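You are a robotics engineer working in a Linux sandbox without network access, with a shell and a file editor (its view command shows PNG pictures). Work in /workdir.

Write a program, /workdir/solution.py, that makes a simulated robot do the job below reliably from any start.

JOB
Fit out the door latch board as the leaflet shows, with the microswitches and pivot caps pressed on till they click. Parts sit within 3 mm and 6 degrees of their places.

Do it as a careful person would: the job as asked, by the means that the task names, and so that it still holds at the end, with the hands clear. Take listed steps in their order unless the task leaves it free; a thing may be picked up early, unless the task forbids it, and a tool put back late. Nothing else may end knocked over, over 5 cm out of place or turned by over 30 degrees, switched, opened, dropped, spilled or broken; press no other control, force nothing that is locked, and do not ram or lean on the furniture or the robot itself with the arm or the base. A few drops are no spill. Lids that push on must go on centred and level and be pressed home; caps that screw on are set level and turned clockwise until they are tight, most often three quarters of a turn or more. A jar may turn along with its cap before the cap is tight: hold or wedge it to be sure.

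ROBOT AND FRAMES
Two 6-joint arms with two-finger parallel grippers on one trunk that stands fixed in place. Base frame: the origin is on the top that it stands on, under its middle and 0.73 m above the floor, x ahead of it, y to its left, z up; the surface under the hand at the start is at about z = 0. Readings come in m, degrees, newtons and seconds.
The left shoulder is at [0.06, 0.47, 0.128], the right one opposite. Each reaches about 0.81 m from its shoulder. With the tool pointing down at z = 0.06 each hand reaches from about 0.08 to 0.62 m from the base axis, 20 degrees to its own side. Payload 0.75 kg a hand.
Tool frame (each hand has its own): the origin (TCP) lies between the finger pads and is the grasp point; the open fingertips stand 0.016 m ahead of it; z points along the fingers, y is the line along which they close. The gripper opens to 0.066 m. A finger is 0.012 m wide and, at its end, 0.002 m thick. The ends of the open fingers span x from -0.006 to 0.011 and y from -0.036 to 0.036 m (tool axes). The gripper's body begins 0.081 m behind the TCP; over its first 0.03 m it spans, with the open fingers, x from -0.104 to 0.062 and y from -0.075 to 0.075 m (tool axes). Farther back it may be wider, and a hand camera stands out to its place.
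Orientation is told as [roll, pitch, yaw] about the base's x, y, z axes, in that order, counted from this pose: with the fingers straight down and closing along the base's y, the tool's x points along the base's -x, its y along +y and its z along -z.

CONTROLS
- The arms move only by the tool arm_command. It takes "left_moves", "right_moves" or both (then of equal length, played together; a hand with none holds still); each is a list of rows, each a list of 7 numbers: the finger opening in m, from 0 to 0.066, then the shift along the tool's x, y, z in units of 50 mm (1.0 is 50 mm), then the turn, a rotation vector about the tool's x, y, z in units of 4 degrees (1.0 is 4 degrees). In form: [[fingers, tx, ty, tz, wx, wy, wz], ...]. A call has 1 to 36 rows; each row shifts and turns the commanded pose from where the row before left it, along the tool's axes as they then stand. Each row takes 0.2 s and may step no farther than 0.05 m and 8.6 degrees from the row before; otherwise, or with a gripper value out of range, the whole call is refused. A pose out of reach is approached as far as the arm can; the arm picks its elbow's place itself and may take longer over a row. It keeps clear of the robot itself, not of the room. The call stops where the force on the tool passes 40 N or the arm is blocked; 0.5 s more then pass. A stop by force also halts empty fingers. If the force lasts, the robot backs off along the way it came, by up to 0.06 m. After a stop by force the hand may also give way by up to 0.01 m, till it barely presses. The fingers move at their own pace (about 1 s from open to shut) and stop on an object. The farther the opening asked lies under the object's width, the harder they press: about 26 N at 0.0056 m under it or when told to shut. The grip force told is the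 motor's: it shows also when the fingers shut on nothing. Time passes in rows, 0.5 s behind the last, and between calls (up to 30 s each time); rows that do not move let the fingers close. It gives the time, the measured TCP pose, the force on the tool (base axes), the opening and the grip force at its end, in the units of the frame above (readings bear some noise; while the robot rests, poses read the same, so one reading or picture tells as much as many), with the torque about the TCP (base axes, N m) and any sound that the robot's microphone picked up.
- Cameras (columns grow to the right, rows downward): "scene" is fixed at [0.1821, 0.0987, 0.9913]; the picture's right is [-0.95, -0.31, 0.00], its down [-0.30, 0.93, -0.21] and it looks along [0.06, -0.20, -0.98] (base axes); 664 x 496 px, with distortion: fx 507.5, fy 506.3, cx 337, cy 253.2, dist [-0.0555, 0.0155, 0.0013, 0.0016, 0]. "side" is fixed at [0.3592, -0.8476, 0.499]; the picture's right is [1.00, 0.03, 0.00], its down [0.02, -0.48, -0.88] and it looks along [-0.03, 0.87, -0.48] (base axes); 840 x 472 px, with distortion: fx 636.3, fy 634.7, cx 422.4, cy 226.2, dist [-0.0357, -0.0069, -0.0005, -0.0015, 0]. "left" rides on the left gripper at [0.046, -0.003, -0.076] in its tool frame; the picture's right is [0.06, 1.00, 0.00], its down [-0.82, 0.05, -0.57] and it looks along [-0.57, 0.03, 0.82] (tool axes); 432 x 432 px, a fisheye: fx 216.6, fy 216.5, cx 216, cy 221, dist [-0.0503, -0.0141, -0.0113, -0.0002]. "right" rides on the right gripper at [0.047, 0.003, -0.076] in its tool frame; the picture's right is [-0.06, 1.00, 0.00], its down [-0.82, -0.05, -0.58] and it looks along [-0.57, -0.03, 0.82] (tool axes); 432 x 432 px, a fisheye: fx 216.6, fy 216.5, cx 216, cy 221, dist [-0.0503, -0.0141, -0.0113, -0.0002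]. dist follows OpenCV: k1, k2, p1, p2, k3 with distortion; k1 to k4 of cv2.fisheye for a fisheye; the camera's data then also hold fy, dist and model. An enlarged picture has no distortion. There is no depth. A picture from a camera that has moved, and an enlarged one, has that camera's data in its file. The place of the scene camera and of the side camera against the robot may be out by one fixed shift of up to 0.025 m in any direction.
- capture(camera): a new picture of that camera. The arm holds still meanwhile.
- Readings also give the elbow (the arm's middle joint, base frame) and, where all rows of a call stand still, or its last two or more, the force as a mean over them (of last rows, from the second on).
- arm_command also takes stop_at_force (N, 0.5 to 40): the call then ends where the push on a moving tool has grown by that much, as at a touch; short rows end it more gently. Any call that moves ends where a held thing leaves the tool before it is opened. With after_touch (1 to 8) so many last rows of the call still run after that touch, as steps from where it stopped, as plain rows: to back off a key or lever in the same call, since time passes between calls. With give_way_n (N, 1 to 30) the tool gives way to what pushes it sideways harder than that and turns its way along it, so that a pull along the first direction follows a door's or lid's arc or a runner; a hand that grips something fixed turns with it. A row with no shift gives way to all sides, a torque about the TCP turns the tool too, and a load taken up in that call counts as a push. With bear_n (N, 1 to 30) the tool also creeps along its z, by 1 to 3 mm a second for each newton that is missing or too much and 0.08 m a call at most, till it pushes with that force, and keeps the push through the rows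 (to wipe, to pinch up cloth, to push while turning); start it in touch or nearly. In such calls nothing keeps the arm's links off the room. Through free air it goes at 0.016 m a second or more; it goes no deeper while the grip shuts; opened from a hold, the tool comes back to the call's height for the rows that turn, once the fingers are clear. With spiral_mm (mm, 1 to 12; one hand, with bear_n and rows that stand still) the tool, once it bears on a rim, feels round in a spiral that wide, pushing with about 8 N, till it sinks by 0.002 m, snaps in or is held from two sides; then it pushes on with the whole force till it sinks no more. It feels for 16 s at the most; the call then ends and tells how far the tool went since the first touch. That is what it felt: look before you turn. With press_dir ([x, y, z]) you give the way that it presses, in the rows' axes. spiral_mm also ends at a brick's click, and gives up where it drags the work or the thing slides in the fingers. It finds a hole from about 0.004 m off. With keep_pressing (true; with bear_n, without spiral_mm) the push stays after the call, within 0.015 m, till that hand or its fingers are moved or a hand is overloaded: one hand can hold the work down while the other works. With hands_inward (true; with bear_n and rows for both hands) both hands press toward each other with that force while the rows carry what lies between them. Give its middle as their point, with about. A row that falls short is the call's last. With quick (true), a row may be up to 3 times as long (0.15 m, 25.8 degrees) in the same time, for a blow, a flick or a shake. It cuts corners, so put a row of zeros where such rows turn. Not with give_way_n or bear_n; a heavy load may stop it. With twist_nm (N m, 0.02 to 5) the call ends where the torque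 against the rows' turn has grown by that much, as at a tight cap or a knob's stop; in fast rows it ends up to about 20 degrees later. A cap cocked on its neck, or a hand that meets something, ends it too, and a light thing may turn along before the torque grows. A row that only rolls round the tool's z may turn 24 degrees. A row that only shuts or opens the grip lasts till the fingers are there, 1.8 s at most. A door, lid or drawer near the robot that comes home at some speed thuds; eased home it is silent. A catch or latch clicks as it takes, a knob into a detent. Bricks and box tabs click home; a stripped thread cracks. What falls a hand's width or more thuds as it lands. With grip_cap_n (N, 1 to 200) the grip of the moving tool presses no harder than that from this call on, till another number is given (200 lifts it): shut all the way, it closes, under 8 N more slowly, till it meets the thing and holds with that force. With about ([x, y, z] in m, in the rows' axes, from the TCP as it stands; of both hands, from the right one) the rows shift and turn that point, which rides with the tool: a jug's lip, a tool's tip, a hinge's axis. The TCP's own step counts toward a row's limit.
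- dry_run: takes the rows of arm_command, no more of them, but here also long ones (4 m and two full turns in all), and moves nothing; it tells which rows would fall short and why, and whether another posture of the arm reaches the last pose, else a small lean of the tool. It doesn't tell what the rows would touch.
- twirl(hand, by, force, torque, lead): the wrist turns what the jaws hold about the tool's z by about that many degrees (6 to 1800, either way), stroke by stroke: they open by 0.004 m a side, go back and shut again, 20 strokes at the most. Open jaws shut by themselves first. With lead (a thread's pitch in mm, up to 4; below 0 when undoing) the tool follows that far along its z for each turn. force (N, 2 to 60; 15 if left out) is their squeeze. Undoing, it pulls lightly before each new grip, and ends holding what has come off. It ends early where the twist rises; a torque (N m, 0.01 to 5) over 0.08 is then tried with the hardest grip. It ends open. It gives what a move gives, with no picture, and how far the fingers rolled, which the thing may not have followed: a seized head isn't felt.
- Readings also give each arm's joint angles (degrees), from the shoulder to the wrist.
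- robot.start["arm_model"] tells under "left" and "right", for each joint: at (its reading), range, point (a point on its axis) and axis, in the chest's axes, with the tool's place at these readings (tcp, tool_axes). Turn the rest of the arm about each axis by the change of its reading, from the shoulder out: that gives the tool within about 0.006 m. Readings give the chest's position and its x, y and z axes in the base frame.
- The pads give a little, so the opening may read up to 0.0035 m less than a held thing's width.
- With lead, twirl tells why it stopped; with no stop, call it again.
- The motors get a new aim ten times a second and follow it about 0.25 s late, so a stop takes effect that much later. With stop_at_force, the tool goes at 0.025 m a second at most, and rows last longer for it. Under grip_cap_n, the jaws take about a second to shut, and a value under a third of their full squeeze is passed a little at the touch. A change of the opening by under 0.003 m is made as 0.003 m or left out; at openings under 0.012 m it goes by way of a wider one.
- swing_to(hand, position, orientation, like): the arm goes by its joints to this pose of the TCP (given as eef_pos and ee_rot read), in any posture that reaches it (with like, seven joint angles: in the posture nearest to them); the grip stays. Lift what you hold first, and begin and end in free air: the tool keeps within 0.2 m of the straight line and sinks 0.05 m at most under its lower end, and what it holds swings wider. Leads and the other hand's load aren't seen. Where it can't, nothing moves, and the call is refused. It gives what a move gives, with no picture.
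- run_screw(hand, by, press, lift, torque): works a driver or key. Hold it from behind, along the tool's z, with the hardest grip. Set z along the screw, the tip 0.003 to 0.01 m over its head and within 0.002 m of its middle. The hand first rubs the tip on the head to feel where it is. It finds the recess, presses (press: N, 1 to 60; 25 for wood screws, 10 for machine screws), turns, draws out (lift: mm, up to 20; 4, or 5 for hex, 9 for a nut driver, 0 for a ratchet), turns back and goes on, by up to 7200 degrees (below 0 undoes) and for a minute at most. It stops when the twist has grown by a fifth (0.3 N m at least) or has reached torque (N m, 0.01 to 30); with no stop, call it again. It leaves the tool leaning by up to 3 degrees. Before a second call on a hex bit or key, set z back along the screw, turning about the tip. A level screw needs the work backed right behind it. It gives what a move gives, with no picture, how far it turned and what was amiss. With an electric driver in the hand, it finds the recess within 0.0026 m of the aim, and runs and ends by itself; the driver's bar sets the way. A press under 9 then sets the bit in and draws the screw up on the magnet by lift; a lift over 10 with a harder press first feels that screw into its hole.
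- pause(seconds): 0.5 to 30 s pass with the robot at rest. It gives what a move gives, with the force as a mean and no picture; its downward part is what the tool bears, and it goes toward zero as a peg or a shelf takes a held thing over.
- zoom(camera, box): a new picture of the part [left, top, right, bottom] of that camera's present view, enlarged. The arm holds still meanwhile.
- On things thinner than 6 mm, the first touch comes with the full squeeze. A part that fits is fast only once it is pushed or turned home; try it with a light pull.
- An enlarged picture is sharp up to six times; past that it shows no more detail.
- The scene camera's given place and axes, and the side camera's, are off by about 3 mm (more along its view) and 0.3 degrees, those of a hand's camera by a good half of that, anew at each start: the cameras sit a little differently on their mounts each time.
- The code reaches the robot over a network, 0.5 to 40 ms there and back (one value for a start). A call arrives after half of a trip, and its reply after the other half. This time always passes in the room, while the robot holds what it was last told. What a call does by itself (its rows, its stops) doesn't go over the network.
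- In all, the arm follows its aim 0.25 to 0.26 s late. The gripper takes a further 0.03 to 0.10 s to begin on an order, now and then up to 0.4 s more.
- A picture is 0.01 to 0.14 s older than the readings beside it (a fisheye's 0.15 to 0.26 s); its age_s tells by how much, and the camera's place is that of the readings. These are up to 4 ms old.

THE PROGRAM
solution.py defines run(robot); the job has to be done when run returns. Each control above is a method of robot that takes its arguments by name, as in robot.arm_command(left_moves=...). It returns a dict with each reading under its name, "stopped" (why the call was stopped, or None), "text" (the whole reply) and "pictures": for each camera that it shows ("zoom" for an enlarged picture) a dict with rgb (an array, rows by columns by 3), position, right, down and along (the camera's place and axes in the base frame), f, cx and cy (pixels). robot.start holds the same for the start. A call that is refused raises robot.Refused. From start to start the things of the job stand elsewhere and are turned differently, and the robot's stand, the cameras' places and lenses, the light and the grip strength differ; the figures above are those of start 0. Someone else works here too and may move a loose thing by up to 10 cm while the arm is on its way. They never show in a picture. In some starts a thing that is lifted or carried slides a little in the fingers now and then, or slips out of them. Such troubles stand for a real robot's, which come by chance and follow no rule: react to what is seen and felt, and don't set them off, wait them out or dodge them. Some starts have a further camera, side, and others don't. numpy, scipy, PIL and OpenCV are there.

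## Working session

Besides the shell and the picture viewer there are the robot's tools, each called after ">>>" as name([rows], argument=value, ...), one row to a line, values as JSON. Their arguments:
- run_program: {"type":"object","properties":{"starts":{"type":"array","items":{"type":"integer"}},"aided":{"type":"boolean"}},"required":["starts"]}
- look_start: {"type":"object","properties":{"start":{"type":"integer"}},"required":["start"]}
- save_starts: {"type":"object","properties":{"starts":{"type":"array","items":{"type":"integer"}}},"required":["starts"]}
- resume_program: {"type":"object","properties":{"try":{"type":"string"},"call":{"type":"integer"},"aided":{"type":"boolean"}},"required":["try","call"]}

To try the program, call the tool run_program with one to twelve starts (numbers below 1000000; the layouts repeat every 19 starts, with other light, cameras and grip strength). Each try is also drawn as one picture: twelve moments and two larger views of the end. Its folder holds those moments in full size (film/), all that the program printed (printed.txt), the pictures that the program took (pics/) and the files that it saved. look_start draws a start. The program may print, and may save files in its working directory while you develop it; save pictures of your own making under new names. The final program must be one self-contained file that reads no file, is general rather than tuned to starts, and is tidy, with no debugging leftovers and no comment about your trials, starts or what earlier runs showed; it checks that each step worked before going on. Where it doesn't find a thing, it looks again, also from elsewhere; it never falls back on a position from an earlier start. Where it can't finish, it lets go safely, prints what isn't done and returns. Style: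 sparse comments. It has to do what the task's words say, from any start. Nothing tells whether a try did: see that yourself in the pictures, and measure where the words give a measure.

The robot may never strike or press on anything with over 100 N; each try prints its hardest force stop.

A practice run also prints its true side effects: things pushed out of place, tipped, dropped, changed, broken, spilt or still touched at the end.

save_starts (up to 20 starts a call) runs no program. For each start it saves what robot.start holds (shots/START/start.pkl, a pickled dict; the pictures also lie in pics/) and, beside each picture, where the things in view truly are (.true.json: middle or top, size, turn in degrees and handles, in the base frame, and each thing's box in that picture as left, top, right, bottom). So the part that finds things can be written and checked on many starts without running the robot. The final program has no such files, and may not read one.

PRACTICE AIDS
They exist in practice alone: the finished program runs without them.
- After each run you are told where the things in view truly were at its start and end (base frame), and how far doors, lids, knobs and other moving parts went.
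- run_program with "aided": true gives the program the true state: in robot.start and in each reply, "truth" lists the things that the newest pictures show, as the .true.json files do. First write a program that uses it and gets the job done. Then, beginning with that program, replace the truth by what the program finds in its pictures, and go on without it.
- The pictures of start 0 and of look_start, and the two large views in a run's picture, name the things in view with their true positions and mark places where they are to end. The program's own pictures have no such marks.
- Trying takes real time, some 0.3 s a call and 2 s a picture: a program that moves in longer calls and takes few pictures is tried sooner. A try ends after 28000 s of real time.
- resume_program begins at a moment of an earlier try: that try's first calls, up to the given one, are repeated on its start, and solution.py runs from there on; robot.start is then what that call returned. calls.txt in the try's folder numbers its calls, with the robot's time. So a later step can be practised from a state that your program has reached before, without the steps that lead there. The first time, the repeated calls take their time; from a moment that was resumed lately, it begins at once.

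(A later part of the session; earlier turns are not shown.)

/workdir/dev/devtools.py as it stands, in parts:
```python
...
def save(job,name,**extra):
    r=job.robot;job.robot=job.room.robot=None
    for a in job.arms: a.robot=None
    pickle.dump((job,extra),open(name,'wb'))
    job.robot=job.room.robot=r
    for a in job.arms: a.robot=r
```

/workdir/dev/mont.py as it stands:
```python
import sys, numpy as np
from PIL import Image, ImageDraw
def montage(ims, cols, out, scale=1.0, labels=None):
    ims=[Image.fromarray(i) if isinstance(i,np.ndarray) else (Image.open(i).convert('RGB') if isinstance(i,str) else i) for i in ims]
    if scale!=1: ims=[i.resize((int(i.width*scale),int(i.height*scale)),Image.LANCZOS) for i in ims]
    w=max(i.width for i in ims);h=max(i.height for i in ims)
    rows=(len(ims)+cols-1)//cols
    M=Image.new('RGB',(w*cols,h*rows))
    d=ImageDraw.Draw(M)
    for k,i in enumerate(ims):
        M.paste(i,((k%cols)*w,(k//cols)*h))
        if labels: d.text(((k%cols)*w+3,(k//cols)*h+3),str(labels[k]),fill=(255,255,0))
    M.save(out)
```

```bash
cd /workdir; cat src/c_view.py src/d_table.py
```

```text
# ---------------------------------------------------------------- pictures and edge fitting

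class View:
    def __init__(self, picture):
        self.rgb = np.asarray(picture['rgb'])
        self.h, self.w = self.rgb.shape[:2]
        u, _, vt = np.linalg.svd(np.array([picture[k] for k in ('right', 'down', 'along')], float).T)
        self.T = pose(1000 * np.asarray(picture['position'], float), u @ vt)
        self.f = np.array([picture['f'], picture.get('fy', picture['f'])], float)
        self.c = np.array([picture['cx'], picture['cy']], float) + PIXEL_ORIGIN
        self.dist = picture.get('dist')
        self.fisheye = picture.get('model') == 'fisheye'
        self.image = cv2.GaussianBlur(self.rgb.astype(np.float32), (0, 0), 0.7)
        self.blocked = np.zeros((self.h, self.w), bool)

    def project(self, X):
        """Pixels of points given in the camera's frame."""
        X = np.atleast_2d(X)
        if self.fisheye:
            r = np.hypot(X[:, 0], X[:, 1]) + 1e-9
            a = np.minimum(np.arctan2(r, X[:, 2]), 1.25)
            bent = a * (1 + sum(k * a ** (2 * i + 2) for i, k in enumerate(self.dist)))
            return X[:, :2] * (bent / r)[:, None] * self.f + self.c
        x, y = (X[:, :2] / np.maximum(X[:, 2:], 1e-3)).T
        if self.dist is not None:
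            k1, k2, p1, p2, k3 = self.dist
            r2 = np.minimum(x * x + y * y, 1.5)
            g = 1 + r2 * (k1 + r2 * (k2 + r2 * k3))
            x, y = (x * g + 2 * p1 * x * y + p2 * (r2 + 2 * x * x),
                    y * g + 2 * p2 * x * y + p1 * (r2 + 2 * y * y))
        return np.c_[x, y] * self.f + self.c

    def inside(self, uv, margin=3):
        ok = (uv >= margin).all(1) & (uv < (self.w - 1 - margin, self.h - 1 - margin)).all(1)
        if self.fisheye:
            ok &= norm(uv - (self.w / 2, self.h / 2), axis=1) < self.w / 2 - 10
        return ok

    def clear(self, uv, margin=3):
        ok = self.inside(uv, margin)
        x, y = np.rint(uv[ok]).astype(int).T
        ok[ok] = ~self.blocked[y, x]
        return ok

    def block(self, solids, T, margin):
        """Marks what convex solids, posed at T in the camera's frame, cover."""
        mask = np.zeros((self.h, self.w), np.uint8)
        t = np.linspace(0, 1, 12)[:, None, None, None]
        for V in solids:
            X = apply(T, (t * V[:, None] + (1 - t) * V).reshape(-1, 3))
            uv = np.clip(self.project(X[X[:, 2] > 3]), -9000, 9000)
            cv2.fillConvexPoly(mask, cv2.convexHull(np.rint(uv).astype(np.int32)), 1)
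        self.blocked |= cv2.dilate(mask, np.ones((2 * margin + 1,) * 2, np.uint8)) > 0

    def sample(self, uv, image=None):
        image = self.image if image is None else image
        grid = uv.reshape(len(uv), -1, 2).astype(np.float32)
        out = cv2.remap(image, grid[..., 0], grid[..., 1], cv2.INTER_LINEAR, borderMode=cv2.BORDER_REPLICATE)
        return out.reshape(uv.shape[:-1] + image.shape[2:])

    def outline(self, shape, T, others=()):
        """Visible edge points of a shape posed at T in the camera's frame: index, pixel, normal."""
        i = shape.visible(inv(T)[:3, 3])
        X = apply(T, shape.points[i])
        uv = self.project(X)
        step = self.project(X + 0.05 * shape.tangents[i] @ T[:3, :3].T) - uv
        ok = self.clear(uv) & (X[:, 2] > 5) & (norm(step, axis=1) > 0.015 * self.f[0] / norm(X, axis=1))
        for other, To, grow in others:
            ok[ok] = ~other.hides(apply(inv(To), X[ok]), inv(To)[:3, 3], grow=grow)
        return i[ok], uv[ok], unit(step[ok])[:, ::-1] * (1, -1)

    def edges(self, uv, normal, reach):
        """Places and strengths of the colour steps along each normal."""
        s = np.arange(-reach - 1.5, reach + 1.6, 0.5)
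        side = np.array([-1.0, 0.0, 1.0])[:, None] * (normal[:, ::-1] * (1, -1))[:, None, None]
        line = self.sample(uv[:, None, None] + s[:, None, None] * normal[:, None, None] + side).mean(2)
        g = norm(line[:, 4:] - line[:, :-4], axis=2) / np.sqrt(line[:, 2:-2].mean(2) / 128 + 0.1)
        a, b, c = g[:, :-2], g[:, 1:-1], g[:, 2:]
        peak = (b > a) & (b >= c)
        shifts = s[3:-3] + 0.25 * (a - c) / np.where(peak, a - 2 * b + c, -1)
        return shifts, np.where(peak, b, 0)


def match(shifts, strength, now, width):
    """The likeliest edge for each model point: its place, and a weight."""
    firm = strength ** 2 / (strength ** 2 + EDGE_CONTRAST ** 2)
    score = firm * np.sqrt(strength) / (1 + ((shifts - now[:, None]) / width) ** 2)
    best = (np.arange(len(shifts)), score.argmax(1))
    return shifts[best], firm[best]


class Fit:
    def __init__(self, T, quality=0.0, count=0, information=None):
        self.T, self.quality, self.count, self.information = T, quality, count, information


def fit_shape(shape, views, T, spread, reaches=(8, 5, 3, 2), others=(), prior=None):
    """Refines the pose T of a shape in pictures taken from one place.

    spread tells how far T (or prior) may be out, along and about the shape's own axes.
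    """
    prior = T if prior is None else prior
    stiff = np.diag(1 / np.asarray(spread, float) ** 2)
    H = stiff
    for reach in reaches:
        found = []
        for view in views:
            i, uv, normal = view.outline(shape, T, others)
            if len(i):
                found.append((view, shape.points[i], uv, normal, *view.edges(uv, normal, reach)))
        if not found:
            return Fit(T)
        for width in np.geomspace(reach / 2, max(reach / 5, 0.6), 4):
            H, b, good, count = stiff.copy(), -stiff @ twist(inv(prior) @ T), 0.0, 0
            for view, P, uv, normal, shifts, strength in found:
                def shift(d):
                    return ((view.project(apply(T @ nudge(d), P)) - uv) * normal).sum(1)
                now = shift(np.zeros(6))
                J = np.array([shift(d) - now for d in 0.01 * np.eye(6)]).T / 0.01
                hit, firm = match(shifts, strength, now, width)
                miss = hit - now
                weight = firm / (1 + (miss / width) ** 2) ** 2 / (3 * width) ** 2
                H += J.T @ (J * weight[:, None])
                b += J.T @ (weight * miss)
                good += (firm * (np.abs(miss) < 1.2)).sum()
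                count += len(P)
            T = T @ nudge(np.linalg.solve(H, b))
    return Fit(T, good / count, count, H - stiff)


def search_shape(shape, view, starts, span, others=(), keep=3):
    """Slides each start pose over the picture by up to span pixels; gives the best as (score, pose)."""
    cell = max(1.0, span / 20)
    small = cv2.resize(cv2.GaussianBlur(view.image, (0, 0), 0.5 * cell), None, fx=1 / cell, fy=1 / cell)
    gx, gy = (cv2.Sobel(small, cv2.CV_32F, *d) / 4 for d in ((1, 0), (0, 1)))
    light = np.sqrt(small.mean(2) / 128 + 0.1)
    n = int(span / cell)
    maps = []
    for a in np.arange(12) * np.pi / 12:
        g = norm(gx * np.cos(a) + gy * np.sin(a), axis=2) / light
        across = norm(gy * np.cos(a) - gx * np.sin(a), axis=2) / light
        g = np.maximum(g - 1.5 * across, 0)
        maps.append(np.pad(g / (g + 2 * EDGE_CONTRAST), n + 2).astype(np.float32))
    windows = np.lib.stride_tricks.sliding_window_view(np.array(maps), (2 * n + 1, 2 * n + 1), (1, 2))
    results = []
    for T in starts:
        i, uv, normal = view.outline(shape, T, others)
        if len(i) < 12:
            continue
        some = slice(None, None, len(i) // 400 + 1)
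        x, y = np.rint((uv[some] + 0.5) / cell + 1.5).astype(int).T
        k = np.rint(np.arctan2(normal[some, 1], normal[some, 0]) * 12 / np.pi).astype(int) % 12
        score = windows[k, y, x].mean(0)
        dy, dx = np.array(np.unravel_index(score.argmax(), score.shape)) - n
        X = apply(T, shape.points[i].mean(0))
        J = np.array([view.project(apply(pose(R=rot(w)), X))[0] for w in np.eye(3)]) - view.project(X)
        results.append((score.max(), pose(R=rot(np.linalg.pinv(J.T) @ (cell * dx, cell * dy))) @ T))
    return sorted(results, key=lambda r: -r[0])[:keep]


def spun(T, centre, angles):
    """T turned about the line of sight to a point of the shape."""
    return [pose(R=rot(a * unit(apply(T, centre)))) @ T for a in angles]


# ---------------------------------------------------------------- the table seen from above

def against_mat(rgb, seen):
    """Log hue (red and blue over green) and log brightness, both counted from the green mat's."""
    tone = np.log(rgb + 6)
    hue = np.dstack([tone[..., 0] - tone[..., 1], tone[..., 2] - tone[..., 1]])
    light = tone.mean(2)
    green = seen & (hue.mean(2) < -0.1) & (hue.max(2) < 0.03)
    if green.sum() < 20:
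        green = np.ones_like(green)
    return hue - np.median(hue[green], axis=0), light - np.median(light[green])


def mat_view(view):
    """The view with nothing in it but the mat's borders."""
    hue, _ = against_mat(view.image, ~view.blocked)
    plain = copy.copy(view)
    plain.image = cv2.GaussianBlur(60 + 100 * (hue.mean(2) > 0.11).astype(np.float32), (0, 0), 1.0)
    plain.image = np.dstack([plain.image] * 3)
    return plain


class Plan:
    """A picture laid flat on the table: one cell for every `cell` mm, rows along x."""

    def __init__(self, view, T, area, cell, z=7.0):
        self.origin, self.cell = np.array([area[0], area[2]], float), cell
        x, y = np.meshgrid(np.arange(area[0], area[1], cell), np.arange(area[2], area[3], cell), indexing='ij')
        X = apply(inv(T), np.c_[x.ravel(), y.ravel(), np.full(x.size, z)])
        uv = view.project(X)
        self.seen = (view.clear(uv, 1) & (X[:, 2] > 0.3 * norm(X, axis=1))).reshape(x.shape)
        self.rgb = view.sample(uv.reshape(x.shape + (2,)))
        self.hue, self.light = against_mat(self.rgb, self.seen)
        self.mat = self.seen & (norm(self.hue, axis=2) < 0.13) & (self.light > -0.75) & (self.light < 0.4)

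    def place(self, cells):
        return self.origin + self.cell * np.asarray(cells, float)

    def covered(self, T, hx, hy):
        """The cells under a rectangle posed at T."""
        X = np.abs((self.place(np.dstack(np.indices(self.seen.shape))) - T[:2, 3]) @ T[:2, :2])
        return (X[..., 0] < hx) & (X[..., 1] < hy)


def board_guess(plan):
    """Where a bright slab of the board's size lies in the bare mat."""
    white = (~plan.mat & plan.seen & (plan.light > 0.25)).astype(np.float32)
    mat = plan.mat.astype(np.float32)
    n = int(175 / plan.cell)
    x, y = np.mgrid[-n:n + 1, -n:n + 1] * plan.cell
    best = (-1, None)
    for yaw in range(-180, 0, 3):
        c, s = np.cos(np.radians(yaw)), np.sin(np.radians(yaw))
        u, v = np.abs(c * x + s * y), np.abs(c * y - s * x)
        masks = ((u < 118) & (v < 37), (u < 140) & (v < 50), (u < 160) & (v < 70) & ((u > 146) | (v > 56)))
        score = sum(cv2.filter2D(layer, -1, (m / m.sum()).astype(np.float32), borderType=cv2.BORDER_CONSTANT)
                    for layer, m in zip((white, plan.seen - mat, mat), masks))
        if score.max() > best[0]:
            best = (score.max(), flat(*plan.place(np.unravel_index(score.argmax(), score.shape)), 0, yaw))
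    return best
```

```bash
cd /workdir; cat src/e_arm.py src/f_parts.py
```

```text
# ---------------------------------------------------------------- arms

class Setback(Exception):
    """A step didn't work out."""


def zoom(robot, camera, lens, X, half):
    """An enlarged view round a point given in the camera's frame."""
    half = np.array([half, half * lens.h / lens.w])
    middle = np.clip(lens.project(X)[0], half, (lens.w, lens.h) - half)
    corners = [int(round(v)) for v in np.r_[middle - half, middle + half]]
    return View(robot.zoom(camera=camera, box=corners)['pictures']['zoom'])


class Arm:
    """One arm. q holds its joint readings, aim the joints it is told, trim what the readings are out by."""

    JOINTS = [0, 1, 3, 4, 5, 6]
    TRIM_SPREAD = np.array([15, 15, 2, 1.3, 1.2, 1, 3, 2, 2, 1, 1, 1, 0.3, 0.3, 0.3])

    def __init__(self, robot, side):
        self.robot, self.side = robot, side
        model, chest = robot.start['arm_model'][side], robot.start['chest position']
        self.zero, self.limits = (np.array(model[key])[self.JOINTS] for key in ('at', 'range'))
        self.axes = unit(np.array(model['axis'])[self.JOINTS])
        self.pivots = 1000 * (np.array(model['point'])[self.JOINTS] + chest)
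        self.flange = pose(1000 * np.add(model['tcp'], chest),
                           Rotation.from_matrix(np.array(model['tool_axes']).T).as_matrix())
        self.trim, self.sightings = np.zeros(15), []
        self.read(robot.start)
        self.aim, self.opening = self.q.copy(), 66.0
        self.lens = View(robot.start['pictures'][side])
        self.mount = inv(self.hand()) @ self.lens.T
        self.rest = flat(self.pivots[0, 0] + 140, 0.915 * self.pivots[0, 1], 235)

    def tool(self, q):
        """The tool's pose as it would read, and its Jacobian (per degree)."""
        T, axes, pivots = np.eye(4), [], []
        for R, axis, pivot in zip(rot(self.axes * (q - self.zero)[:, None]), self.axes, self.pivots):
            axes.append(T[:3, :3] @ axis)
            pivots.append(apply(T, pivot))
            T = T @ pose(pivot - R @ pivot, R)
        T = T @ self.flange
        return T, np.vstack([np.radians(np.cross(axes, T[:3, 3] - pivots)).T, np.transpose(axes)])

    def hand(self, q=None, trim=None):
        q, trim = self.q if q is None else q, self.trim if trim is None else trim
        return pose(trim[:3]) @ self.tool(q + trim[3:9])[0] @ FINGERTIPS @ nudge(trim[9:])

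    def eye(self):
        return self.hand() @ self.mount

    def solve(self, H, near=None):
        """Joint readings that put the hand at H, or None."""
        goal = pose(-self.trim[:3]) @ H @ inv(FINGERTIPS @ nudge(self.trim[9:]))
        q = np.array([45.0, 20, 80, 0, 80, 0]) if near is None else near + self.trim[3:9]
        for _ in range(40):
            T, J = self.tool(q)
            error = offset(T, goal)
            if np.abs(error).max() < 1e-3:
                q = wrap(q - self.trim[3:9])
                inside = (q > self.limits[:, 0] + 2).all() and (q < self.limits[:, 1] - 2).all()
                return q if inside and q[2] > 15 else None
            step = np.linalg.solve(J.T @ J + 1e-4 * np.eye(6), J.T @ error)
            q = q + step * min(1, 20 / np.abs(step[:5]).max())
        return None

    def read(self, reply):
        reading = {key[len(self.side) + 1:]: value for key, value in reply.items() if key.startswith(self.side + '_')}
        R = Rotation.from_euler('xyz', reading['ee_rot'], degrees=True).as_matrix() @ FINGERTIPS[:3, :3]
        q = np.array(reading['joint angles'])[self.JOINTS]
        T, J = self.tool(q)
        weight = np.array([10, 10, 10, 25, 25, 25])
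        error = offset(T, pose(1000 * np.array(reading['eef_pos']), R))
        self.q = q + np.linalg.lstsq(np.vstack([J * weight[:, None], 30 * np.eye(6)]),
                                     np.r_[error * weight, np.zeros(6)], rcond=None)[0]
        self.gap, self.force = 1000 * reading['finger_gap'], np.array(reading['ft_force'])
        self.reply = reply
        return reply

    def play(self, path, opening=None, **options):
        """Runs through joint aims, a row each. Tells whether it got to the end."""
        self.opening = self.opening if opening is None else opening
        for first in range(0, len(path), 36):
            aims = path[first:first + 36]
            poses = [self.tool(q)[0] for q in [self.aim] + aims]
            rows = [[self.opening / 1000] + (twist(inv(A) @ B) / (50, 50, 50, 4, 4, 4)).tolist()
                    for A, B in zip(poses, poses[1:])]
            reply = self.read(self.robot.arm_command(**{self.side + '_moves': rows}, **options))
            if reply['stopped'] or 'out of reach' in reply['text']:
                print('   stop:', reply['stopped'], '|', remarks(reply))  #DEV
                self.aim = self.q.copy()
                return False
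            self.aim = aims[-1]
        return True

    def grip(self, opening):
        self.play([self.aim] * 3, opening)

    def wait(self, seconds):
        return self.read(self.robot.pause(seconds=seconds))

    def line(self, A, B, qa, pace):
        """Joint steps along a straight line from A to B, or None."""
        qb = self.solve(B)
        if qb is None:
            return None
        turn = (qb - qa) @ self.tool(qa)[1][5]
        turn += wrap(yaw_of(B) - yaw_of(A) - turn)
        lean = twist(inv(flat(0, 0, 0, turn) @ A) @ B)[3:]
        n = int(np.ceil(max(norm(B[:3, 3] - A[:3, 3]) / pace, (abs(turn) + norm(lean)) / 7, 1)))
        path = [qa]
        for t in np.arange(1, n + 1) / n:
            q = self.solve(pose((1 - t) * A[:3, 3] + t * B[:3, 3], rot([0, 0, t * turn]) @ A[:3, :3] @ rot(t * lean)), path[-1])
            if q is None or np.abs(q - path[-1]).max() > 60:
                return None
            path.append(q)
        return path[1:]

    def move(self, H, opening=None, pace=25):
        """Tells the hand straight to H; it comes to rest some mm off."""
        path = self.line(self.hand(self.aim), H, self.aim, pace)
        if path is None:
            raise Setback('out of reach')
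        if not self.play(path + path[-1:], opening):
            raise Setback('the arm was stopped')

    def shift(self, H, pace=8, opening=None):
        """Moves the aim by as much as the hand is short of H."""
        path = self.line(self.hand(), H, self.q, pace)
        if path is None:
            raise Setback('out of reach')
        if not self.play([q + self.aim - self.q for q in path + path[-1:]], opening):
            raise Setback('the arm was stopped')

    def settle(self, H, across=1.5, height=1.5, angle=1.0, tries=6):
        """Works the soft joints up to H."""
        for _ in range(tries):
            miss = offset(self.hand(), H)
            if norm(miss[:2]) < across and abs(miss[2]) < height and np.abs(miss[3:]).max() < angle:
                return True
            self.shift(H)
        return False

    def anchor(self):
        """Tells the arm its present aim outright, since stops leave it uncertain."""
        T = self.tool(self.aim)[0]
        angles = Rotation.from_matrix(T[:3, :3] @ FINGERTIPS[:3, :3]).as_euler('xyz', degrees=True)
        self.read(self.robot.swing_to(hand=self.side, position=(T[:3, 3] / 1000).tolist(), orientation=angles.tolist(),
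                                      like=np.insert(self.q, 2, 0).tolist()))

    def look(self, X=None, half=None):
        """A picture, whole or enlarged round a point of the hand's frame, with the fingers blocked out."""
        if X is None:
            view = View(self.robot.capture(camera=self.side)['pictures'][self.side])
        else:
            view = zoom(self.robot, self.side, self.lens, apply(inv(self.mount), X), half)
        view.block(jaws(self.gap), inv(self.mount), 3 if X is None else 5)
        return view

    def find_fingers(self):
        """Places the camera against the open fingertips."""
        views = [self.look(), self.look((0, 0, 8), 95)]
        shape, told = Shape(both_sides(finger(self.gap, 35)), spacing=0.7), inv(self.mount)
        spread = (2, 2, 2, 0.15, 0.15, 0.15)
        for view in views:
            view.blocked[:] = False
        fit = fit_shape(shape, views[:1], told, spread, (10, 8, 5, 3))
        fit = fit_shape(shape, views, fit.T, spread, (5, 3, 2), prior=told)
        print('   fingers', round(fit.quality, 2), twist(inv(told) @ fit.T).round(1))  #DEV
        if fit.quality > 0.45:
            self.mount = inv(fit.T)
        return fit.quality > 0.45

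    def learn(self, eye):
        """Refits the trim, given where the camera truly is now."""
        self.sightings = self.sightings[:8] + self.sightings[8:][-15:] + [(self.q, eye @ inv(self.mount))]

        def misses(trim):
            return np.array([offset(self.hand(q, trim), H) for q, H in self.sightings]) / (0.4, 0.4, 0.4, 0.15, 0.15, 0.15)

        for _ in range(3):
            now = misses(self.trim)
            weight = np.repeat(1 / np.sqrt(1 + (now ** 2).mean(1) / 4), 6)
            J = np.array([(misses(self.trim + d) - now).ravel() for d in 1e-3 * np.eye(15)]).T / 1e-3
            self.trim = self.trim - np.linalg.lstsq(np.vstack([J * weight[:, None], np.diag(1 / self.TRIM_SPREAD)]),
                                                    np.r_[now.ravel() * weight, self.trim / self.TRIM_SPREAD], rcond=None)[0]
        return np.sqrt((misses(self.trim) ** 2).mean(1))


# ---------------------------------------------------------------- parts

HUES = {'grey': (0.2, 0.15), 'red': (0.9, 0.05), 'blue': (0.05, 0.5), 'orange': (0.76, -0.36),
        'yellow': (0.32, -0.7), 'mat': (0, 0)}


class Part:
    """goal is its pose on the board, place its pose in the room, grip the fingertips' point on it."""

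    def __init__(self, name, colour, shape, goal):
        self.name, self.colour, self.shape, self.goal = name, colour, shape, goal
        self.place, self.fitted = None, False
        if shape is SWITCH:
            self.width, self.grip, self.height, self.entry = 18, (2, 0, 4), 11, PIN_TOP - PAD
            self.face = box(-6, 6, -6, 6, 11, 11)
        elif shape is CAP:
            self.width, self.grip, self.height, self.entry = 15, (0, 0, 4.5), 12, POST_TOP - PLATE - HUB
            self.face = box(-3, 3, -3, 3, 12, 12)
        else:
            self.width, self.grip, self.height, self.entry = 15, (0, 0, 5), HUB, POST_TOP - PLATE
            self.face = np.vstack([box(-22, -14, -1, 1, 7, 7), ring(0, 0, HUB, 5.2, 6)])
        self.turns = range(0, 360, 30) if shape is CAP else (0, 180)

    def hold(self, turn):
        """The hand's pose in the part's frame."""
        return flat(*self.grip, turn)

    def looks_right(self, view, T):
        uv = view.project(apply(T, self.face))
        if not view.clear(uv).any():
            return False
        hue, _ = against_mat(view.image, ~view.blocked)
        hue = np.median(view.sample(uv[view.clear(uv)], hue), axis=0)
        return min(HUES, key=lambda name: norm(hue - HUES[name])) == self.colour


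def parts_in_order():
    parts = [Part(f'{colour} microswitch', colour, SWITCH, seat) for colour, seat in SEATS.items()]
    parts += [Part(f'{colour} latch lever', colour, shape, flat(*post, PLATE))
              for colour, shape, post in zip(('orange', 'yellow'), (ORANGE, YELLOW), POSTS)]
    return parts + [Part(f'{which} pivot cap', 'grey', CAP, flat(*post, PLATE + HUB))
                    for which, post in zip(('first', 'second'), POSTS)]


def blobs(plan, part, board):
    """Middles of the patches that have the part's colour and about its size, likeliest first."""
    nearest = np.argmin([norm(plan.hue - hue, axis=2) for hue in HUES.values()], axis=0)
    mask = plan.seen & (nearest == list(HUES).index(part.colour))
    if part.colour == 'grey':
        dark = plan.seen & (plan.light < -0.55) & (norm(plan.hue, axis=2) < 0.45)
        mask = (mask & (plan.light < 0.45)) | (dark & (part.shape is CAP))
        mask &= ~plan.covered(board, 141, 53)
    k = 2 * int(2.6 / plan.cell) + 1
    mask = cv2.morphologyEx(mask.astype(np.uint8), cv2.MORPH_CLOSE, np.ones((3, 3), np.uint8))
    mask = cv2.morphologyEx(mask, cv2.MORPH_OPEN, np.ones((k, k), np.uint8))
    _, _, stats, middles = cv2.connectedComponentsWithStats(mask)
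    size = np.abs(np.log(stats[1:, 4] * plan.cell ** 2 / (220 if part.shape is CAP else 600)))
    return [plan.place(middles[i + 1, ::-1]) for i in np.argsort(size) if size[i] < 1.4]


def fit_lying(part, view, eye, guess, span, any_way=False, slack=1.0):
    """Fits a part that lies flat, near a guess, in a view from the camera pose eye."""
    centre = pose(part.shape.centre * (1, 1, 0))
    turns = [0] if part.shape is CAP else range(0, 360, 8) if any_way else (-6, 0, 6, 174, 180, 186)
    starts = [inv(eye) @ guess @ centre @ flat(0, 0, 0, turn) @ inv(centre) for turn in turns]
    fits = []
    for _, T in search_shape(part.shape, view, starts, span * view.f[0] / norm(starts[0][:3, 3]), keep=4):
        ray = eye[:3, :3] @ T[:3, 3]
        level = inv(eye) @ flat(*(eye[:3, 3] + ray * (guess[2, 3] - eye[2, 3]) / ray[2]), yaw_of(eye @ T))
        spread = (8, 8, 1.5 * slack, 0.15 * slack, 0.15 * slack, 0.01 if part.shape is CAP else 8)
        fits.append(fit_shape(part.shape, [view], level, spread, (10, 7, 5, 3, 2)))
    return max(fits, key=lambda fit: fit.quality, default=Fit(starts[0]))
```

```bash
cd /workdir; cat src/g_room.py src/h_job.py; cat dev/core.py dev/devtools.py; cat solution.py
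```

```text
# ---------------------------------------------------------------- the room, from the scene camera

class Room:
    """The board, the parts and what stands in the way. The table is at z = 0."""

    AREA = (-40, 760, -620, 620)

    def __init__(self, robot):
        self.robot, self.parts = robot, parts_in_order()
        self.lens = View(robot.start['pictures']['scene'])
        self.eye, self.board, self.tall = self.lens.T, None, None

    def look(self, X=None, half=None):
        if X is None:
            return View(self.robot.capture(camera='scene')['pictures']['scene'])
        return zoom(self.robot, 'scene', self.lens, apply(inv(self.eye), X), half)

    def find_board(self):
        whole = self.look()
        _, guess = board_guess(Plan(whole, self.eye, (0, 640, -480, 480), 4, 15))
        scale = self.lens.f[0] / norm(guess[:3, 3] - self.eye[:3, 3])
        views = [self.look(apply(guess, (x, 0, 15)), half * scale) for x, half in ((0, 220), (-70, 115), (70, 115))]
        border, T = mat_view(views[0]), inv(self.eye) @ guess
        T = search_shape(BOARD_TOP, border, spun(T, BOARD.centre, (-2, 0, 2)), 40)[0][1]
        T = fit_shape(BOARD_TOP, [border], T, (20, 20, 20, 0.3, 0.3, 2), (20, 12, 8, 5)).T
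        fit = max((fit_shape(BOARD, views, T @ flat(0, 0, 0, turn), (20, 20, 20, 0.3, 0.3, 2)) for turn in (0, 180)),
                  key=lambda fit: fit.quality)
        print('board', round(fit.quality, 2), twist(self.eye @ fit.T).round(1))  #DEV
        if fit.quality < 0.55:
            return False
        board = self.eye @ fit.T
        self.eye = pose((0, 0, -board[2, 3])) @ self.eye
        self.board = flat(*board[:2, 3], 0, yaw_of(board))
        self.map_tall(Plan(whole, self.eye, self.AREA, 4, 0))
        return True

    def map_tall(self, plan):
        """Distances to the big things that stand at the far side, such as the leaflet."""
        taken = (~plan.mat & ~plan.covered(self.board, 150, 62)) & ((plan.light > 0.2) | (plan.hue.mean(2) > 0.1) | ~plan.seen)
        taken = cv2.morphologyEx(taken.astype(np.uint8), cv2.MORPH_OPEN, np.ones((11, 11), np.uint8))
        taken[:int((self.board[0, 3] + 60 - self.AREA[0]) / plan.cell)] = 0
        _, labels = cv2.connectedComponents(taken)
        tall = np.isin(labels, [k for k in labels[-1] if k]).astype(np.uint8)
        self.tall = plan.cell * (cv2.distanceTransform(1 - tall, cv2.DIST_L2, 5) - cv2.distanceTransform(tall, cv2.DIST_L2, 5))

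    def headroom(self, arm, H):
        """How far the hand's body is from the leaflet, which leans away, and from the robot's own posts."""
        body = apply(H, np.vstack([HOUSING, *both_sides(finger(arm.opening, 60))]))
        cells = np.rint((body[:, :2] - 0.45 * body[:, 2:] * (1, 0) - self.AREA[::2]) / 4).astype(int)
        leaflet = self.tall[tuple(np.clip(cells, 0, np.subtract(self.tall.shape, 1)).T)].min()
        body = body[:, :2] - arm.trim[:2]
        return min(leaflet, norm(body, axis=1).min() - 45, norm(body - arm.pivots[0, :2], axis=1).min() - 75)

    def elbow_room(self, X, but=None):
        """How far points are from the board and from the loose parts."""
        local = apply(inv(self.board), X)
        gaps = [norm(np.maximum(np.abs(local) - (139, 51, 14), 0), axis=1).min()]
        for part in self.parts:
            if part is not but and part.place is not None and not part.fitted:
                gaps.append(norm(X[:, None] - apply(part.place, part.shape.points[::12]), axis=2).min())
        return min(gaps)

    def find(self, part):
        """Looks the table over for a part."""
        plan = Plan(self.look(), self.eye, self.AREA, 1.5)
        known = [apply(p.place, p.shape.centre)[:2] for p in self.parts if p is not part and p.place is not None]
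        spots = [spot for spot in blobs(plan, part, self.board) if all(norm(spot - k) > 12 for k in known)]
        spots.sort(key=lambda spot: norm(spot - self.board[:2, 3]) // 380)
        for spot in spots[:10]:
            view = self.look((*spot, 6), self.lens.w / 12)
            guess = flat(*spot) @ pose(-part.shape.centre * (1, 1, 0))
            fit = fit_lying(part, view, self.eye, guess, 14, any_way=True, slack=2)
            place = self.eye @ fit.T
            if fit.quality > (0.7 if part.shape is CAP else 0.55) and part.looks_right(view, fit.T):
                if all(norm(apply(place, part.shape.centre)[:2] - k) > 12 for k in known):
                    part.place = flat(*place[:2, 3], 0, yaw_of(place))
                    return True
        part.place = None
        return False


# ---------------------------------------------------------------- the job

SAFE = 62.0


def remarks(reply):
    """What a reply says besides its readings."""
    plain = ('t:', 'left_', 'right_', 'chest ')
    return ' '.join(line for line in reply['text'].splitlines() if not line.startswith(plain))


def at_height(H, z):
    return pose((0, 0, z - H[2, 3])) @ H


class Job:
    def __init__(self, robot):
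        self.robot, self.room = robot, Room(robot)
        self.arms = [Arm(robot, side) for side in ('left', 'right')]

    # ------------------------------------------------------------ getting about

    def strain(self, arm, H, heights=(0, 45)):
        """0 for an easy pose, more near the arm's limits or an obstacle, inf where it can't be."""
        worst = 0.0
        for z in heights:
            q = arm.solve(pose((0, 0, z)) @ H)
            if q is None:
                return np.inf
            worst = max(worst, max(38 - q[2] - arm.trim[5], 0) ** 2 / 100 + max(abs(q[5]) - 150, 0) ** 2 / 100)
        room = self.room.headroom(arm, H)
        return worst + max(25 - room, 0) ** 2 / 100 if room > -8 else np.inf

    def travel(self, arm, H, height=SAFE, opening=None):
        """Up, across and down to H, going round by the arm's own side where the straight way is tight."""
        start = arm.hand(arm.aim)
        if arm.hand()[2, 3] < height - 8:
            arm.move(at_height(start, height + 8), pace=15)
            start = arm.hand(arm.aim)
        end = at_height(H, max(H[2, 3], height + 8))
        need = min(15, self.room.headroom(arm, start) - 3, self.room.headroom(arm, end) - 3)
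        routes = [[end]]
        for x, y in itertools.product((270, 330, 210), (0.35, 0.15, 0.55)):
            via = np.array([x, y * arm.pivots[0, 1], (start[2, 3] + end[2, 3]) / 2])
            routes += [[flat(*via, yaw_of(start)), flat(*via, yaw_of(end)), end]]
            routes += [[flat(*via, yaw_of(T)), end] for T in (start, end)]
        for route in routes:
            path = [arm.aim]
            for A, B in zip([start] + route, route):
                leg = arm.line(A, B, path[-1], 25)
                if leg is None or min(self.room.headroom(arm, arm.hand(q)) for q in leg) < need:
                    break
                path += leg
            else:
                if not arm.play(path[1:] + path[-1:], opening):
                    raise Setback('the arm was stopped on its way')
                if H[2, 3] < end[2, 3]:
                    arm.move(H, pace=15)
                return
        raise Setback('no free way')

    def park(self, arm):
        if norm(arm.hand(arm.aim)[:3, 3] - arm.rest[:3, 3]) > 40:
            self.travel(arm, arm.rest, opening=66)

    # ------------------------------------------------------------ the board, from the hand

    def fitted_parts(self, board):
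        return [(p.shape, board @ p.goal, 1.0) for p in self.room.parts if p.fitted]

    def calibrate(self, arm):
        """Learns how far the arm's readings are out, from views of the board."""
        board, records = self.room.board, []
        side = np.sign(apply(inv(board), arm.pivots[0])[0])
        for x, y, z, wrist in ((50, -25, 120, 0), (80, 0, 95, 60), (30, -10, 80, 120), (90, 10, 75, -50), (40, 0, 80, -100),
                               (70, -20, 150, 20)):
            centre = apply(board, (side * x, y, z))
            outward = np.degrees(np.arctan2(*(centre - arm.pivots[0])[1::-1]))
            choices = [flat(*(centre + t * unit((arm.pivots[0] - centre) * (1, 1, 0))), outward + wrist) for t in (0, 25, 50, 75)]
            self.travel(arm, min(choices, key=lambda H: self.strain(arm, H, (0, 15))), opening=66)
            arm.wait(0.5)
            if not records and not arm.find_fingers():
                continue
            views = [arm.look(), arm.look(apply(inv(arm.hand()), centre * (1, 1, 0) + (0, 0, PLATE)), 95)]
            T = inv(arm.eye()) @ board
            rough = len(records) < 3
            reaches = (70, 50, 35, 20, 12, 8, 5) if not records else (25, 15, 10, 6, 4)
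            T = fit_shape(BOARD_TOP, [mat_view(views[0])], T, (20, 20, 20, 4, 4, 4) if rough else (5, 5, 5, 1, 1, 1), reaches).T
            fit = fit_shape(BOARD, views[:1], T, (5, 5, 5, 2, 2, 2), (6, 5, 3, 2))
            close = fit_shape(BOARD, views, fit.T, (2, 2, 2, 1, 1, 1), (5, 3, 2))
            print('   cal', round(fit.quality, 2), round(close.quality, 2), offset(arm.eye(), board @ inv(close.T)).round(1))  #DEV
            if fit.quality > 0.62:
                records.append(arm.learn(board @ inv(close.T)))
        print('   trim', arm.trim.round(1), records[-1].round(1))  #DEV
        if not records or (records[-1] < 2.5).sum() < 4:
            arm.trim, arm.sightings = np.zeros(15), []
            return False
        return True

    def sight_board(self, arm, views, held=()):
        """The board's pose in the hand's camera."""
        T = inv(arm.eye()) @ self.room.board
        others = self.fitted_parts(T) + list(held)
        fit = fit_shape(BOARD, views[:1], T, (2, 2, 2, 0.5, 0.5, 0.5), (10, 7, 5, 3), others)
        fit = fit_shape(BOARD, views, fit.T, (2, 2, 2, 0.5, 0.5, 0.5), (5, 3, 2), self.fitted_parts(fit.T) + list(held), T)
        print('   board', round(fit.quality, 2), offset(arm.hand(), self.room.board @ inv(fit.T) @ inv(arm.mount)).round(2))  #DEV
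        if fit.quality < 0.5:
            raise Setback('the board is not made out')
        return fit.T

    # ------------------------------------------------------------ picking up

    def sight_lying(self, arm, part, span, any_way=False):
        """Updates a part's place from the hand's camera."""
        centre = apply(inv(arm.hand()) @ part.place, part.shape.centre)
        half = np.clip(230 * (part.shape.radius + span + 4) / norm(centre - arm.mount[:3, 3]), 40, 130)
        view = arm.look(centre, half)
        fit = fit_lying(part, view, arm.eye(), at_height(part.place, 0), span, any_way)
        place = arm.eye() @ fit.T
        print('   lying', round(fit.quality, 2), offset(part.place, place).round(1))  #DEV
        shot('lying', view, [(part.shape, fit.T)])  #DEV
        if fit.quality < 0.5 or not part.looks_right(view, fit.T):
            return False
        part.place = flat(*place[:3, 3], yaw_of(place))
        return True

    def pick(self, arm, part, hold):
        """Takes a part with the hand at hold, in the part's frame. Gives its pose in the hand."""
        def above(z):
            return pose((0, 0, z)) @ part.place @ hold

        opening = part.width + 16
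        self.travel(arm, above(45), opening=opening)
        arm.wait(0.5)
        if not self.sight_lying(arm, part, 15):
            raise Setback(f'the {part.name} is not where it was')
        arm.shift(above(20))
        arm.settle(above(18), 1.5, 3, 1.2)
        if not self.sight_lying(arm, part, 5):
            raise Setback(f'the {part.name} is not where it was')
        arm.shift(above(3), pace=5)
        arm.settle(above(0), 1.5, 1.2, 1.2)
        print('   at grip', offset(arm.hand(), above(0)).round(1), arm.force)  #DEV
        before = inv(arm.hand()) @ part.place
        arm.grip(0)
        print('   gap', arm.gap, remarks(arm.reply))  #DEV
        before[1, 3] = 0
        return before
import glob,pickle,sys,os
for f in sorted(glob.glob('/workdir/src/[a-y]_*.py')): exec(compile(open(f).read(),f,'exec'))
from mont import montage
from PIL import Image
np.set_printoptions(suppress=True,linewidth=200)
def draw(view,items,scale=2,gamma=1):
    im=cv2.resize((255*(view.rgb/255.)**gamma).astype(np.uint8),None,fx=scale,fy=scale,interpolation=cv2.INTER_CUBIC)
    for it in items:
        shape,T=it[:2];col=it[2] if len(it)>2 else (255,0,0)
        i,uv,n=view.outline(shape,T,it[3] if len(it)>3 else ())
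        for u in np.rint((uv+0.5)*scale-0.5).astype(int): im[u[1]:u[1]+1+(scale>1.5),u[0]:u[0]+1+(scale>1.5)]=col
    return im
from core import *
import core
SHOTS=[0]
def shot(tag,view,items,gamma=1):
    SHOTS[0]+=1;Image.fromarray(draw(view,items,2,gamma)).save(f'o{SHOTS[0]:03d}_{tag}.jpg',quality=88)
core.shot=shot
def save(job,name,**extra):
    r=job.robot;job.robot=job.room.robot=None
    for a in job.arms: a.robot=None
    pickle.dump((job,extra),open(name,'wb'))
    job.robot=job.room.robot=r
    for a in job.arms: a.robot=r
import sys; sys.path.insert(0,'/workdir/dev')
from devtools import *
def run(robot):
    rng=np.random.default_rng(2)
    arms=[Arm(robot,s) for s in('left','right')]
    for a in arms: a.move(a.rest)
    L=[]
    for a,y in zip(arms,(40,-60)):
        G=flat(360,y,75,90 if y>0 else -90)
        a.move(G);a.anchor()
        for trial in range(12):
            mode=trial%3
            a.move(pose((*rng.uniform(-8,8,2),30))@G);a.move(pose((0,0,8))@G,pace=8);a.settle(G,2,1.5,1)
            H=pose((*rng.uniform(-1.5,1.5,2),0))@at_height(G,a.hand()[2,3]);log=[]
            for it in range(25):
                e=offset(a.hand(),H)
                log.append((a.aim.copy(),a.q.copy(),e))
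                if norm(e[:2])<0.35: break
                J=a.tool(a.q)[1]
                if mode==0: d=a.solve(H,a.q)-a.q
                else:
                    js=[0,4] if mode==1 else [0,2];d=np.zeros(6);d[js]=np.linalg.solve(J[:2,js],e[:2])
                a.play([a.aim+d]*2)
            n=it;h0=a.hand();J=a.tool(a.q)[1];s=''
            for k in range(4):
                if trial%2: d=np.zeros(6);d[1]=0.25
                else: d=np.linalg.solve(J,[0,0,-2,0,0,0])
                q0=a.q;a.play([a.aim+d/2,a.aim+d]);log.append((a.aim.copy(),a.q.copy(),offset(a.hand(),H)))
                u=unit((h0[:3,3]-a.pivots[0])*(1,1,0));m=offset(h0,a.hand())[:3]
                s+=' (%.1f %.1f %.1f)'%(m@u,np.cross(u,m)[2],m[2])
            print(a.side,'mode',mode,'calls',n,'err',e[:3].round(1),'J1' if trial%2 else 'cart',s);L.append((a.side,mode,n,log))
        a.move(pose((0,0,60))@G);a.move(a.rest)
    pickle.dump(L,open('D.pkl','wb'))
```

View /workdir/start0/pics/000_scene.png

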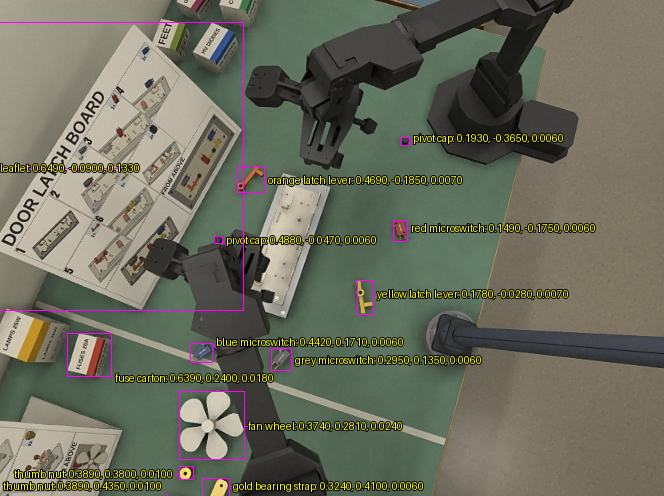

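```bash
cd /workdir; ls v pics shots | head -120; ls runs/009_start3 | head -60; cat runs/009_start3/printed.txt | head -120
```

```text
pics:

shots:
0
1
10
11
12
13
14
15
16
17
18
2
3
4
5
6
7
8
9

v:
a.png
b.png
D.pkl
calls.txt
film
film.png
o001_lying.jpg
o002_lying.jpg
o003_lying.jpg
o004_lying.jpg
o005_held.jpg
o006_lying.jpg
o007_lying.jpg
o008_lying.jpg
o009_held.jpg
o010_lying.jpg
o011_lying.jpg
o012_lying.jpg
o013_held.jpg
o014_lying.jpg
o015_lying.jpg
o016_lying.jpg
o017_held.jpg
o018_lying.jpg
pics
printed.txt
solution.py
board 0.85 [369.9   3.7   8.9  -0.1  -0.  -90. ]
grey microswitch True [ 356.4  202.     0.    -0.    -0.  -120.3]
red microswitch True [ 472.3 -184.9    0.     0.     0.    38.4]
blue microswitch True [234.8 -33.2   0.    0.    0.  111.3]
orange latch lever True [511.8 -53.7   0.    0.    0.   37.5]
yellow latch lever True [474.1  87.2   0.    0.    0.   30. ]
first pivot cap True [ 529.9 -228.8    0.     0.     0.     0. ]
second pivot cap True [286.1 -31.6   0.    0.    0.    0. ]
   fingers 0.6 [ 0.9  0.7 -1.4 -0.  -0.  -0. ]
   cal 0.75 0.82 [  9.1 -14.7   2.2  -1.3   0.3  -0.7]
   cal 0.87 0.9 [ 0.2 -0.1  0.7 -0.1  0.2 -0. ]
   cal 0.86 0.86 [ 0.9 -0.8  0.1  0.3  0.   0. ]
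   cal 0.78 0.8 [ 0.8 -0.3  0.1  0.2  0.4  0. ]
   cal 0.73 0.82 [ 0.5 -0.1  0.  -0.1  0.2  0. ]
   cal 0.83 0.84 [18.6  0.4  7.7 -0.3  4.6  0.1]
   trim [ 10.1 -14.5   0.3  -0.2  -0.3  -0.1   1.3  -0.3  -1.   -0.5  -0.1   0.   -0.   -0.1  -0. ] [ 0.9  0.3  0.2  0.5  0.4 17.6]
left True
   fingers 0.57 [-1.3  1.8  1.5  0.  -0.   0. ]
   cal 0.78 0.84 [ 12.5 -25.4   5.1   1.    4.3  -3.9]
   cal 0.79 0.84 [ 1.8  0.4  0.2  0.1  0.6 -0.1]
   cal 0.85 0.86 [-0.4 -1.3  0.4  0.2 -0.   0. ]
   cal 0.87 0.87 [ 1.4  1.4  0.3 -0.2  0.4  0. ]
   cal 0.87 0.87 [-0.3 -0.2 -0.1  0.  -0.1  0. ]
   cal 0.79 0.81 [ 0.2 -0.4 -0.2  0.1  0.1 -0. ]
   trim [ 19.  -21.1  -1.1  -1.1  -0.4  -0.3   4.3   2.7   2.6  -0.3   0.1  -0.3  -0.   -0.3  -0.1] [1.  0.4 0.3 0.8 0.2 0.3]
right True
grey microswitch left 0 0.0
   lying 0.9 [0.8 0.5 2.  0.  0.  0.3]
   lying 0.05 [ 2.5  3.  -2.1  0.  -0.  -5.7]
SETBACK the grey microswitch is not where it was
red microswitch right 0 0.0
   lying 0.96 [-0.3 -0.   2.3  0.  -0.  -0.1]
   lying 0.92 [-0.2  0.2 -0.1  0.  -0.  -0.1]
   at grip [ 0.5 -0.5 -0.3  0.1 -0.1 -0.1] [2.1 0.9 2. ]
   gap 16.8 right joints allow a turn about the tool's z of: [170.0, -170.0]
   held 0.91 [ 0.4  -0.19  0.22 -0.64 -0.36  0.04] gap 16.8
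   down [ 0.1  0.9 -0.6 -0.2 -0.3  0. ] [-6.4 -5.   0.1]
   lying 0.94 [-0.1 -0.9  0.1  0.  -0.  -0.2]
blue microswitch left 180 0.0
   lying 0.91 [-0.4  0.9  1.1 -0.   0.   0. ]
   lying 0.88 [ 0.3  0.3 -0.4 -0.   0.   0. ]
   at grip [ 0.5  0.9  1.8  0.1 -0.1  0. ] [ 1.6 -7.3 -1.7]
   gap 19.5 left joints allow a turn about the tool's z of: [180.0, -170.0]
   held 0.84 [-0.4  -1.33  0.15 -0.44  0.05 -0.87] gap 19.5
   down [ 0.3  0.5 -0.1  0.2 -0.1 -0.3] [-0.3  1.4  1.3]
   lying 0.83 [-0.6 -0.5  0.1 -0.   0.   0. ]
orange latch lever left 0 inf
SETBACK no free way
yellow latch lever left 0 0.0
   lying 0.81 [-0.6 -0.8  1.6  0.  -0.   0.1]
   lying 0.83 [-0.1  0.1  0.3  0.  -0.   0. ]
   at grip [1.1 0.4 0.7 0.1 0.2 0.2] [ 1.2 -0.5  2. ]
   gap 13.899999999999999 left joints allow a turn about the tool's z of: [240.0, -100.0]
   held 0.91 [ 1.33  0.06  2.87 -0.52 -0.87 -2.73] gap 13.899999999999999
   down [ 1.  -0.4 -0.4 -0.  -0.1 -0.2] [-1.7 -0.3  1.4]
   lying 0.84 [-1.   0.4 -0.   0.  -0.   0.2]
first pivot cap right 240 0.0
   lying 0.89 [-1.5  0.6  1.4 -0.  -0.  -0.2]
   lying 0.86 [ 0.  -0.   0.1 -0.1 -0.  -0. ]
   at grip [ 1.9 -0.1  2.1  0.1 -0.4  0.1] [ 1.   0.3 -0.4]
   gap 13.6 right joints allow a turn about the tool's z of: [20.0, -320.0]
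   held 0.83 [-0.25 -0.07  0.18  0.15 -0.49 -0.29] gap 13.6
   down [ 1.6  1.6 -0.4  0.1 -0.2 -0.2] [-6.5 -3.3  1.6]
   lying 0.86 [-1.9 -1.6  0.6 -0.1 -0.  -0.2]
```

```bash
cd /workdir; cat runs/009_start3/solution.py; cat dev/mont.py; ls runs/002_start0/pics runs/004_start15/pics | head -80; python -c "
import sys; sys.path.insert(0,'dev')
from core import *
import glob
fs=sorted(glob.glob('runs/009_start3/*held.jpg'))
ims=[np.array(Image.open(f)) for f in fs]
im=np.vstack([np.hstack(ims[:2]),np.hstack(ims[2:4])]);Image.fromarray(im).resize((1300,1300)).save('v/a.png')"
```

```text
import sys; sys.path.insert(0,'/workdir/dev')
from devtools import *
def run(robot):
    job=Job(robot);room=job.room
    for a in job.arms: a.move(a.rest)
    room.find_board()
    for p in room.parts: print(p.name,room.find(p),twist(p.place).round(1) if p.place is not None else None)
    for a in job.arms:
        print(a.side,job.calibrate(a));job.park(a)
    D=[]
    for p in room.parts[:6]:
        opts=[(job.strain(a,p.place@p.hold(t)),i,t) for i,a in enumerate(job.arms) for t in p.turns]
        s,i,t=min(opts);a=job.arms[i];print(p.name,a.side,t,s)
        try:
            T=job.pick(a,p,p.hold(t))
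            a.shift(pose((0,0,20))@a.hand());a.wait(0.5)
            v=a.look(apply(T,p.shape.centre),45 if p.shape in(CAP,SWITCH) else 85)
            c=search_shape(p.shape,v,spun(inv(a.mount)@T,p.shape.centre,[-3,0,3]),40)
            f=max((fit_shape(p.shape,[v],x[1],(3,3,3,2,2,5),(10,7,5,3,2)) for x in c),key=lambda f:f.quality)
            print('   held',round(f.quality,2),offset(T,a.mount@f.T).round(2),'gap',a.gap);shot('held',v,[(p.shape,f.T)],0.7)
            D.append(dict(name=p.name,view=v,T=T,mount=a.mount,fit=f.T))
            H=p.place@inv(a.mount@f.T)
            a.shift(pose((0,0,3))@H,pace=5);a.settle(H,3,1,2);print('   down',offset(a.hand(),H).round(1),a.force)
            a.grip(p.width+14)
            a.shift(pose((0,0,30))@a.hand());job.sight_lying(a,p,6)
        except Setback as e: print('SETBACK',e)
        job.park(a)
    pickle.dump(D,open('D.pkl','wb'))
import sys, numpy as np
from PIL import Image, ImageDraw
def montage(ims, cols, out, scale=1.0, labels=None):
    ims=[Image.fromarray(i) if isinstance(i,np.ndarray) else (Image.open(i).convert('RGB') if isinstance(i,str) else i) for i in ims]
    if scale!=1: ims=[i.resize((int(i.width*scale),int(i.height*scale)),Image.LANCZOS) for i in ims]
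    w=max(i.width for i in ims);h=max(i.height for i in ims)
    rows=(len(ims)+cols-1)//cols
    M=Image.new('RGB',(w*cols,h*rows))
    d=ImageDraw.Draw(M)
    for k,i in enumerate(ims):
        M.paste(i,((k%cols)*w,(k//cols)*h))
        if labels: d.text(((k%cols)*w+3,(k//cols)*h+3),str(labels[k]),fill=(255,255,0))
    M.save(out)
runs/002_start0/pics:
000_left.json
000_left.png
000_right.json
000_right.png
000_scene.json
000_scene.png
000_side.json
000_side.png
001_zoom.json
001_zoom.png
002_zoom.json
002_zoom.png
003_zoom.json
003_zoom.png
004_zoom.json
004_zoom.png
005_zoom.json
005_zoom.png
006_zoom.json
006_zoom.png
007_zoom.json
007_zoom.png

runs/004_start15/pics:
000_left.json
000_left.png
000_right.json
000_right.png
000_scene.json
000_scene.png
000_side.json
000_side.png
008_scene.json
008_scene.png
009_zoom.json
009_zoom.png
010_zoom.json
010_zoom.png
011_zoom.json
011_zoom.png
012_zoom.json
012_zoom.png
013_zoom.json
013_zoom.png
014_zoom.json
014_zoom.png
015_zoom.json
015_zoom.png
018_right.json
018_right.png
019_zoom.json
019_zoom.png
020_zoom.json
020_zoom.png
```

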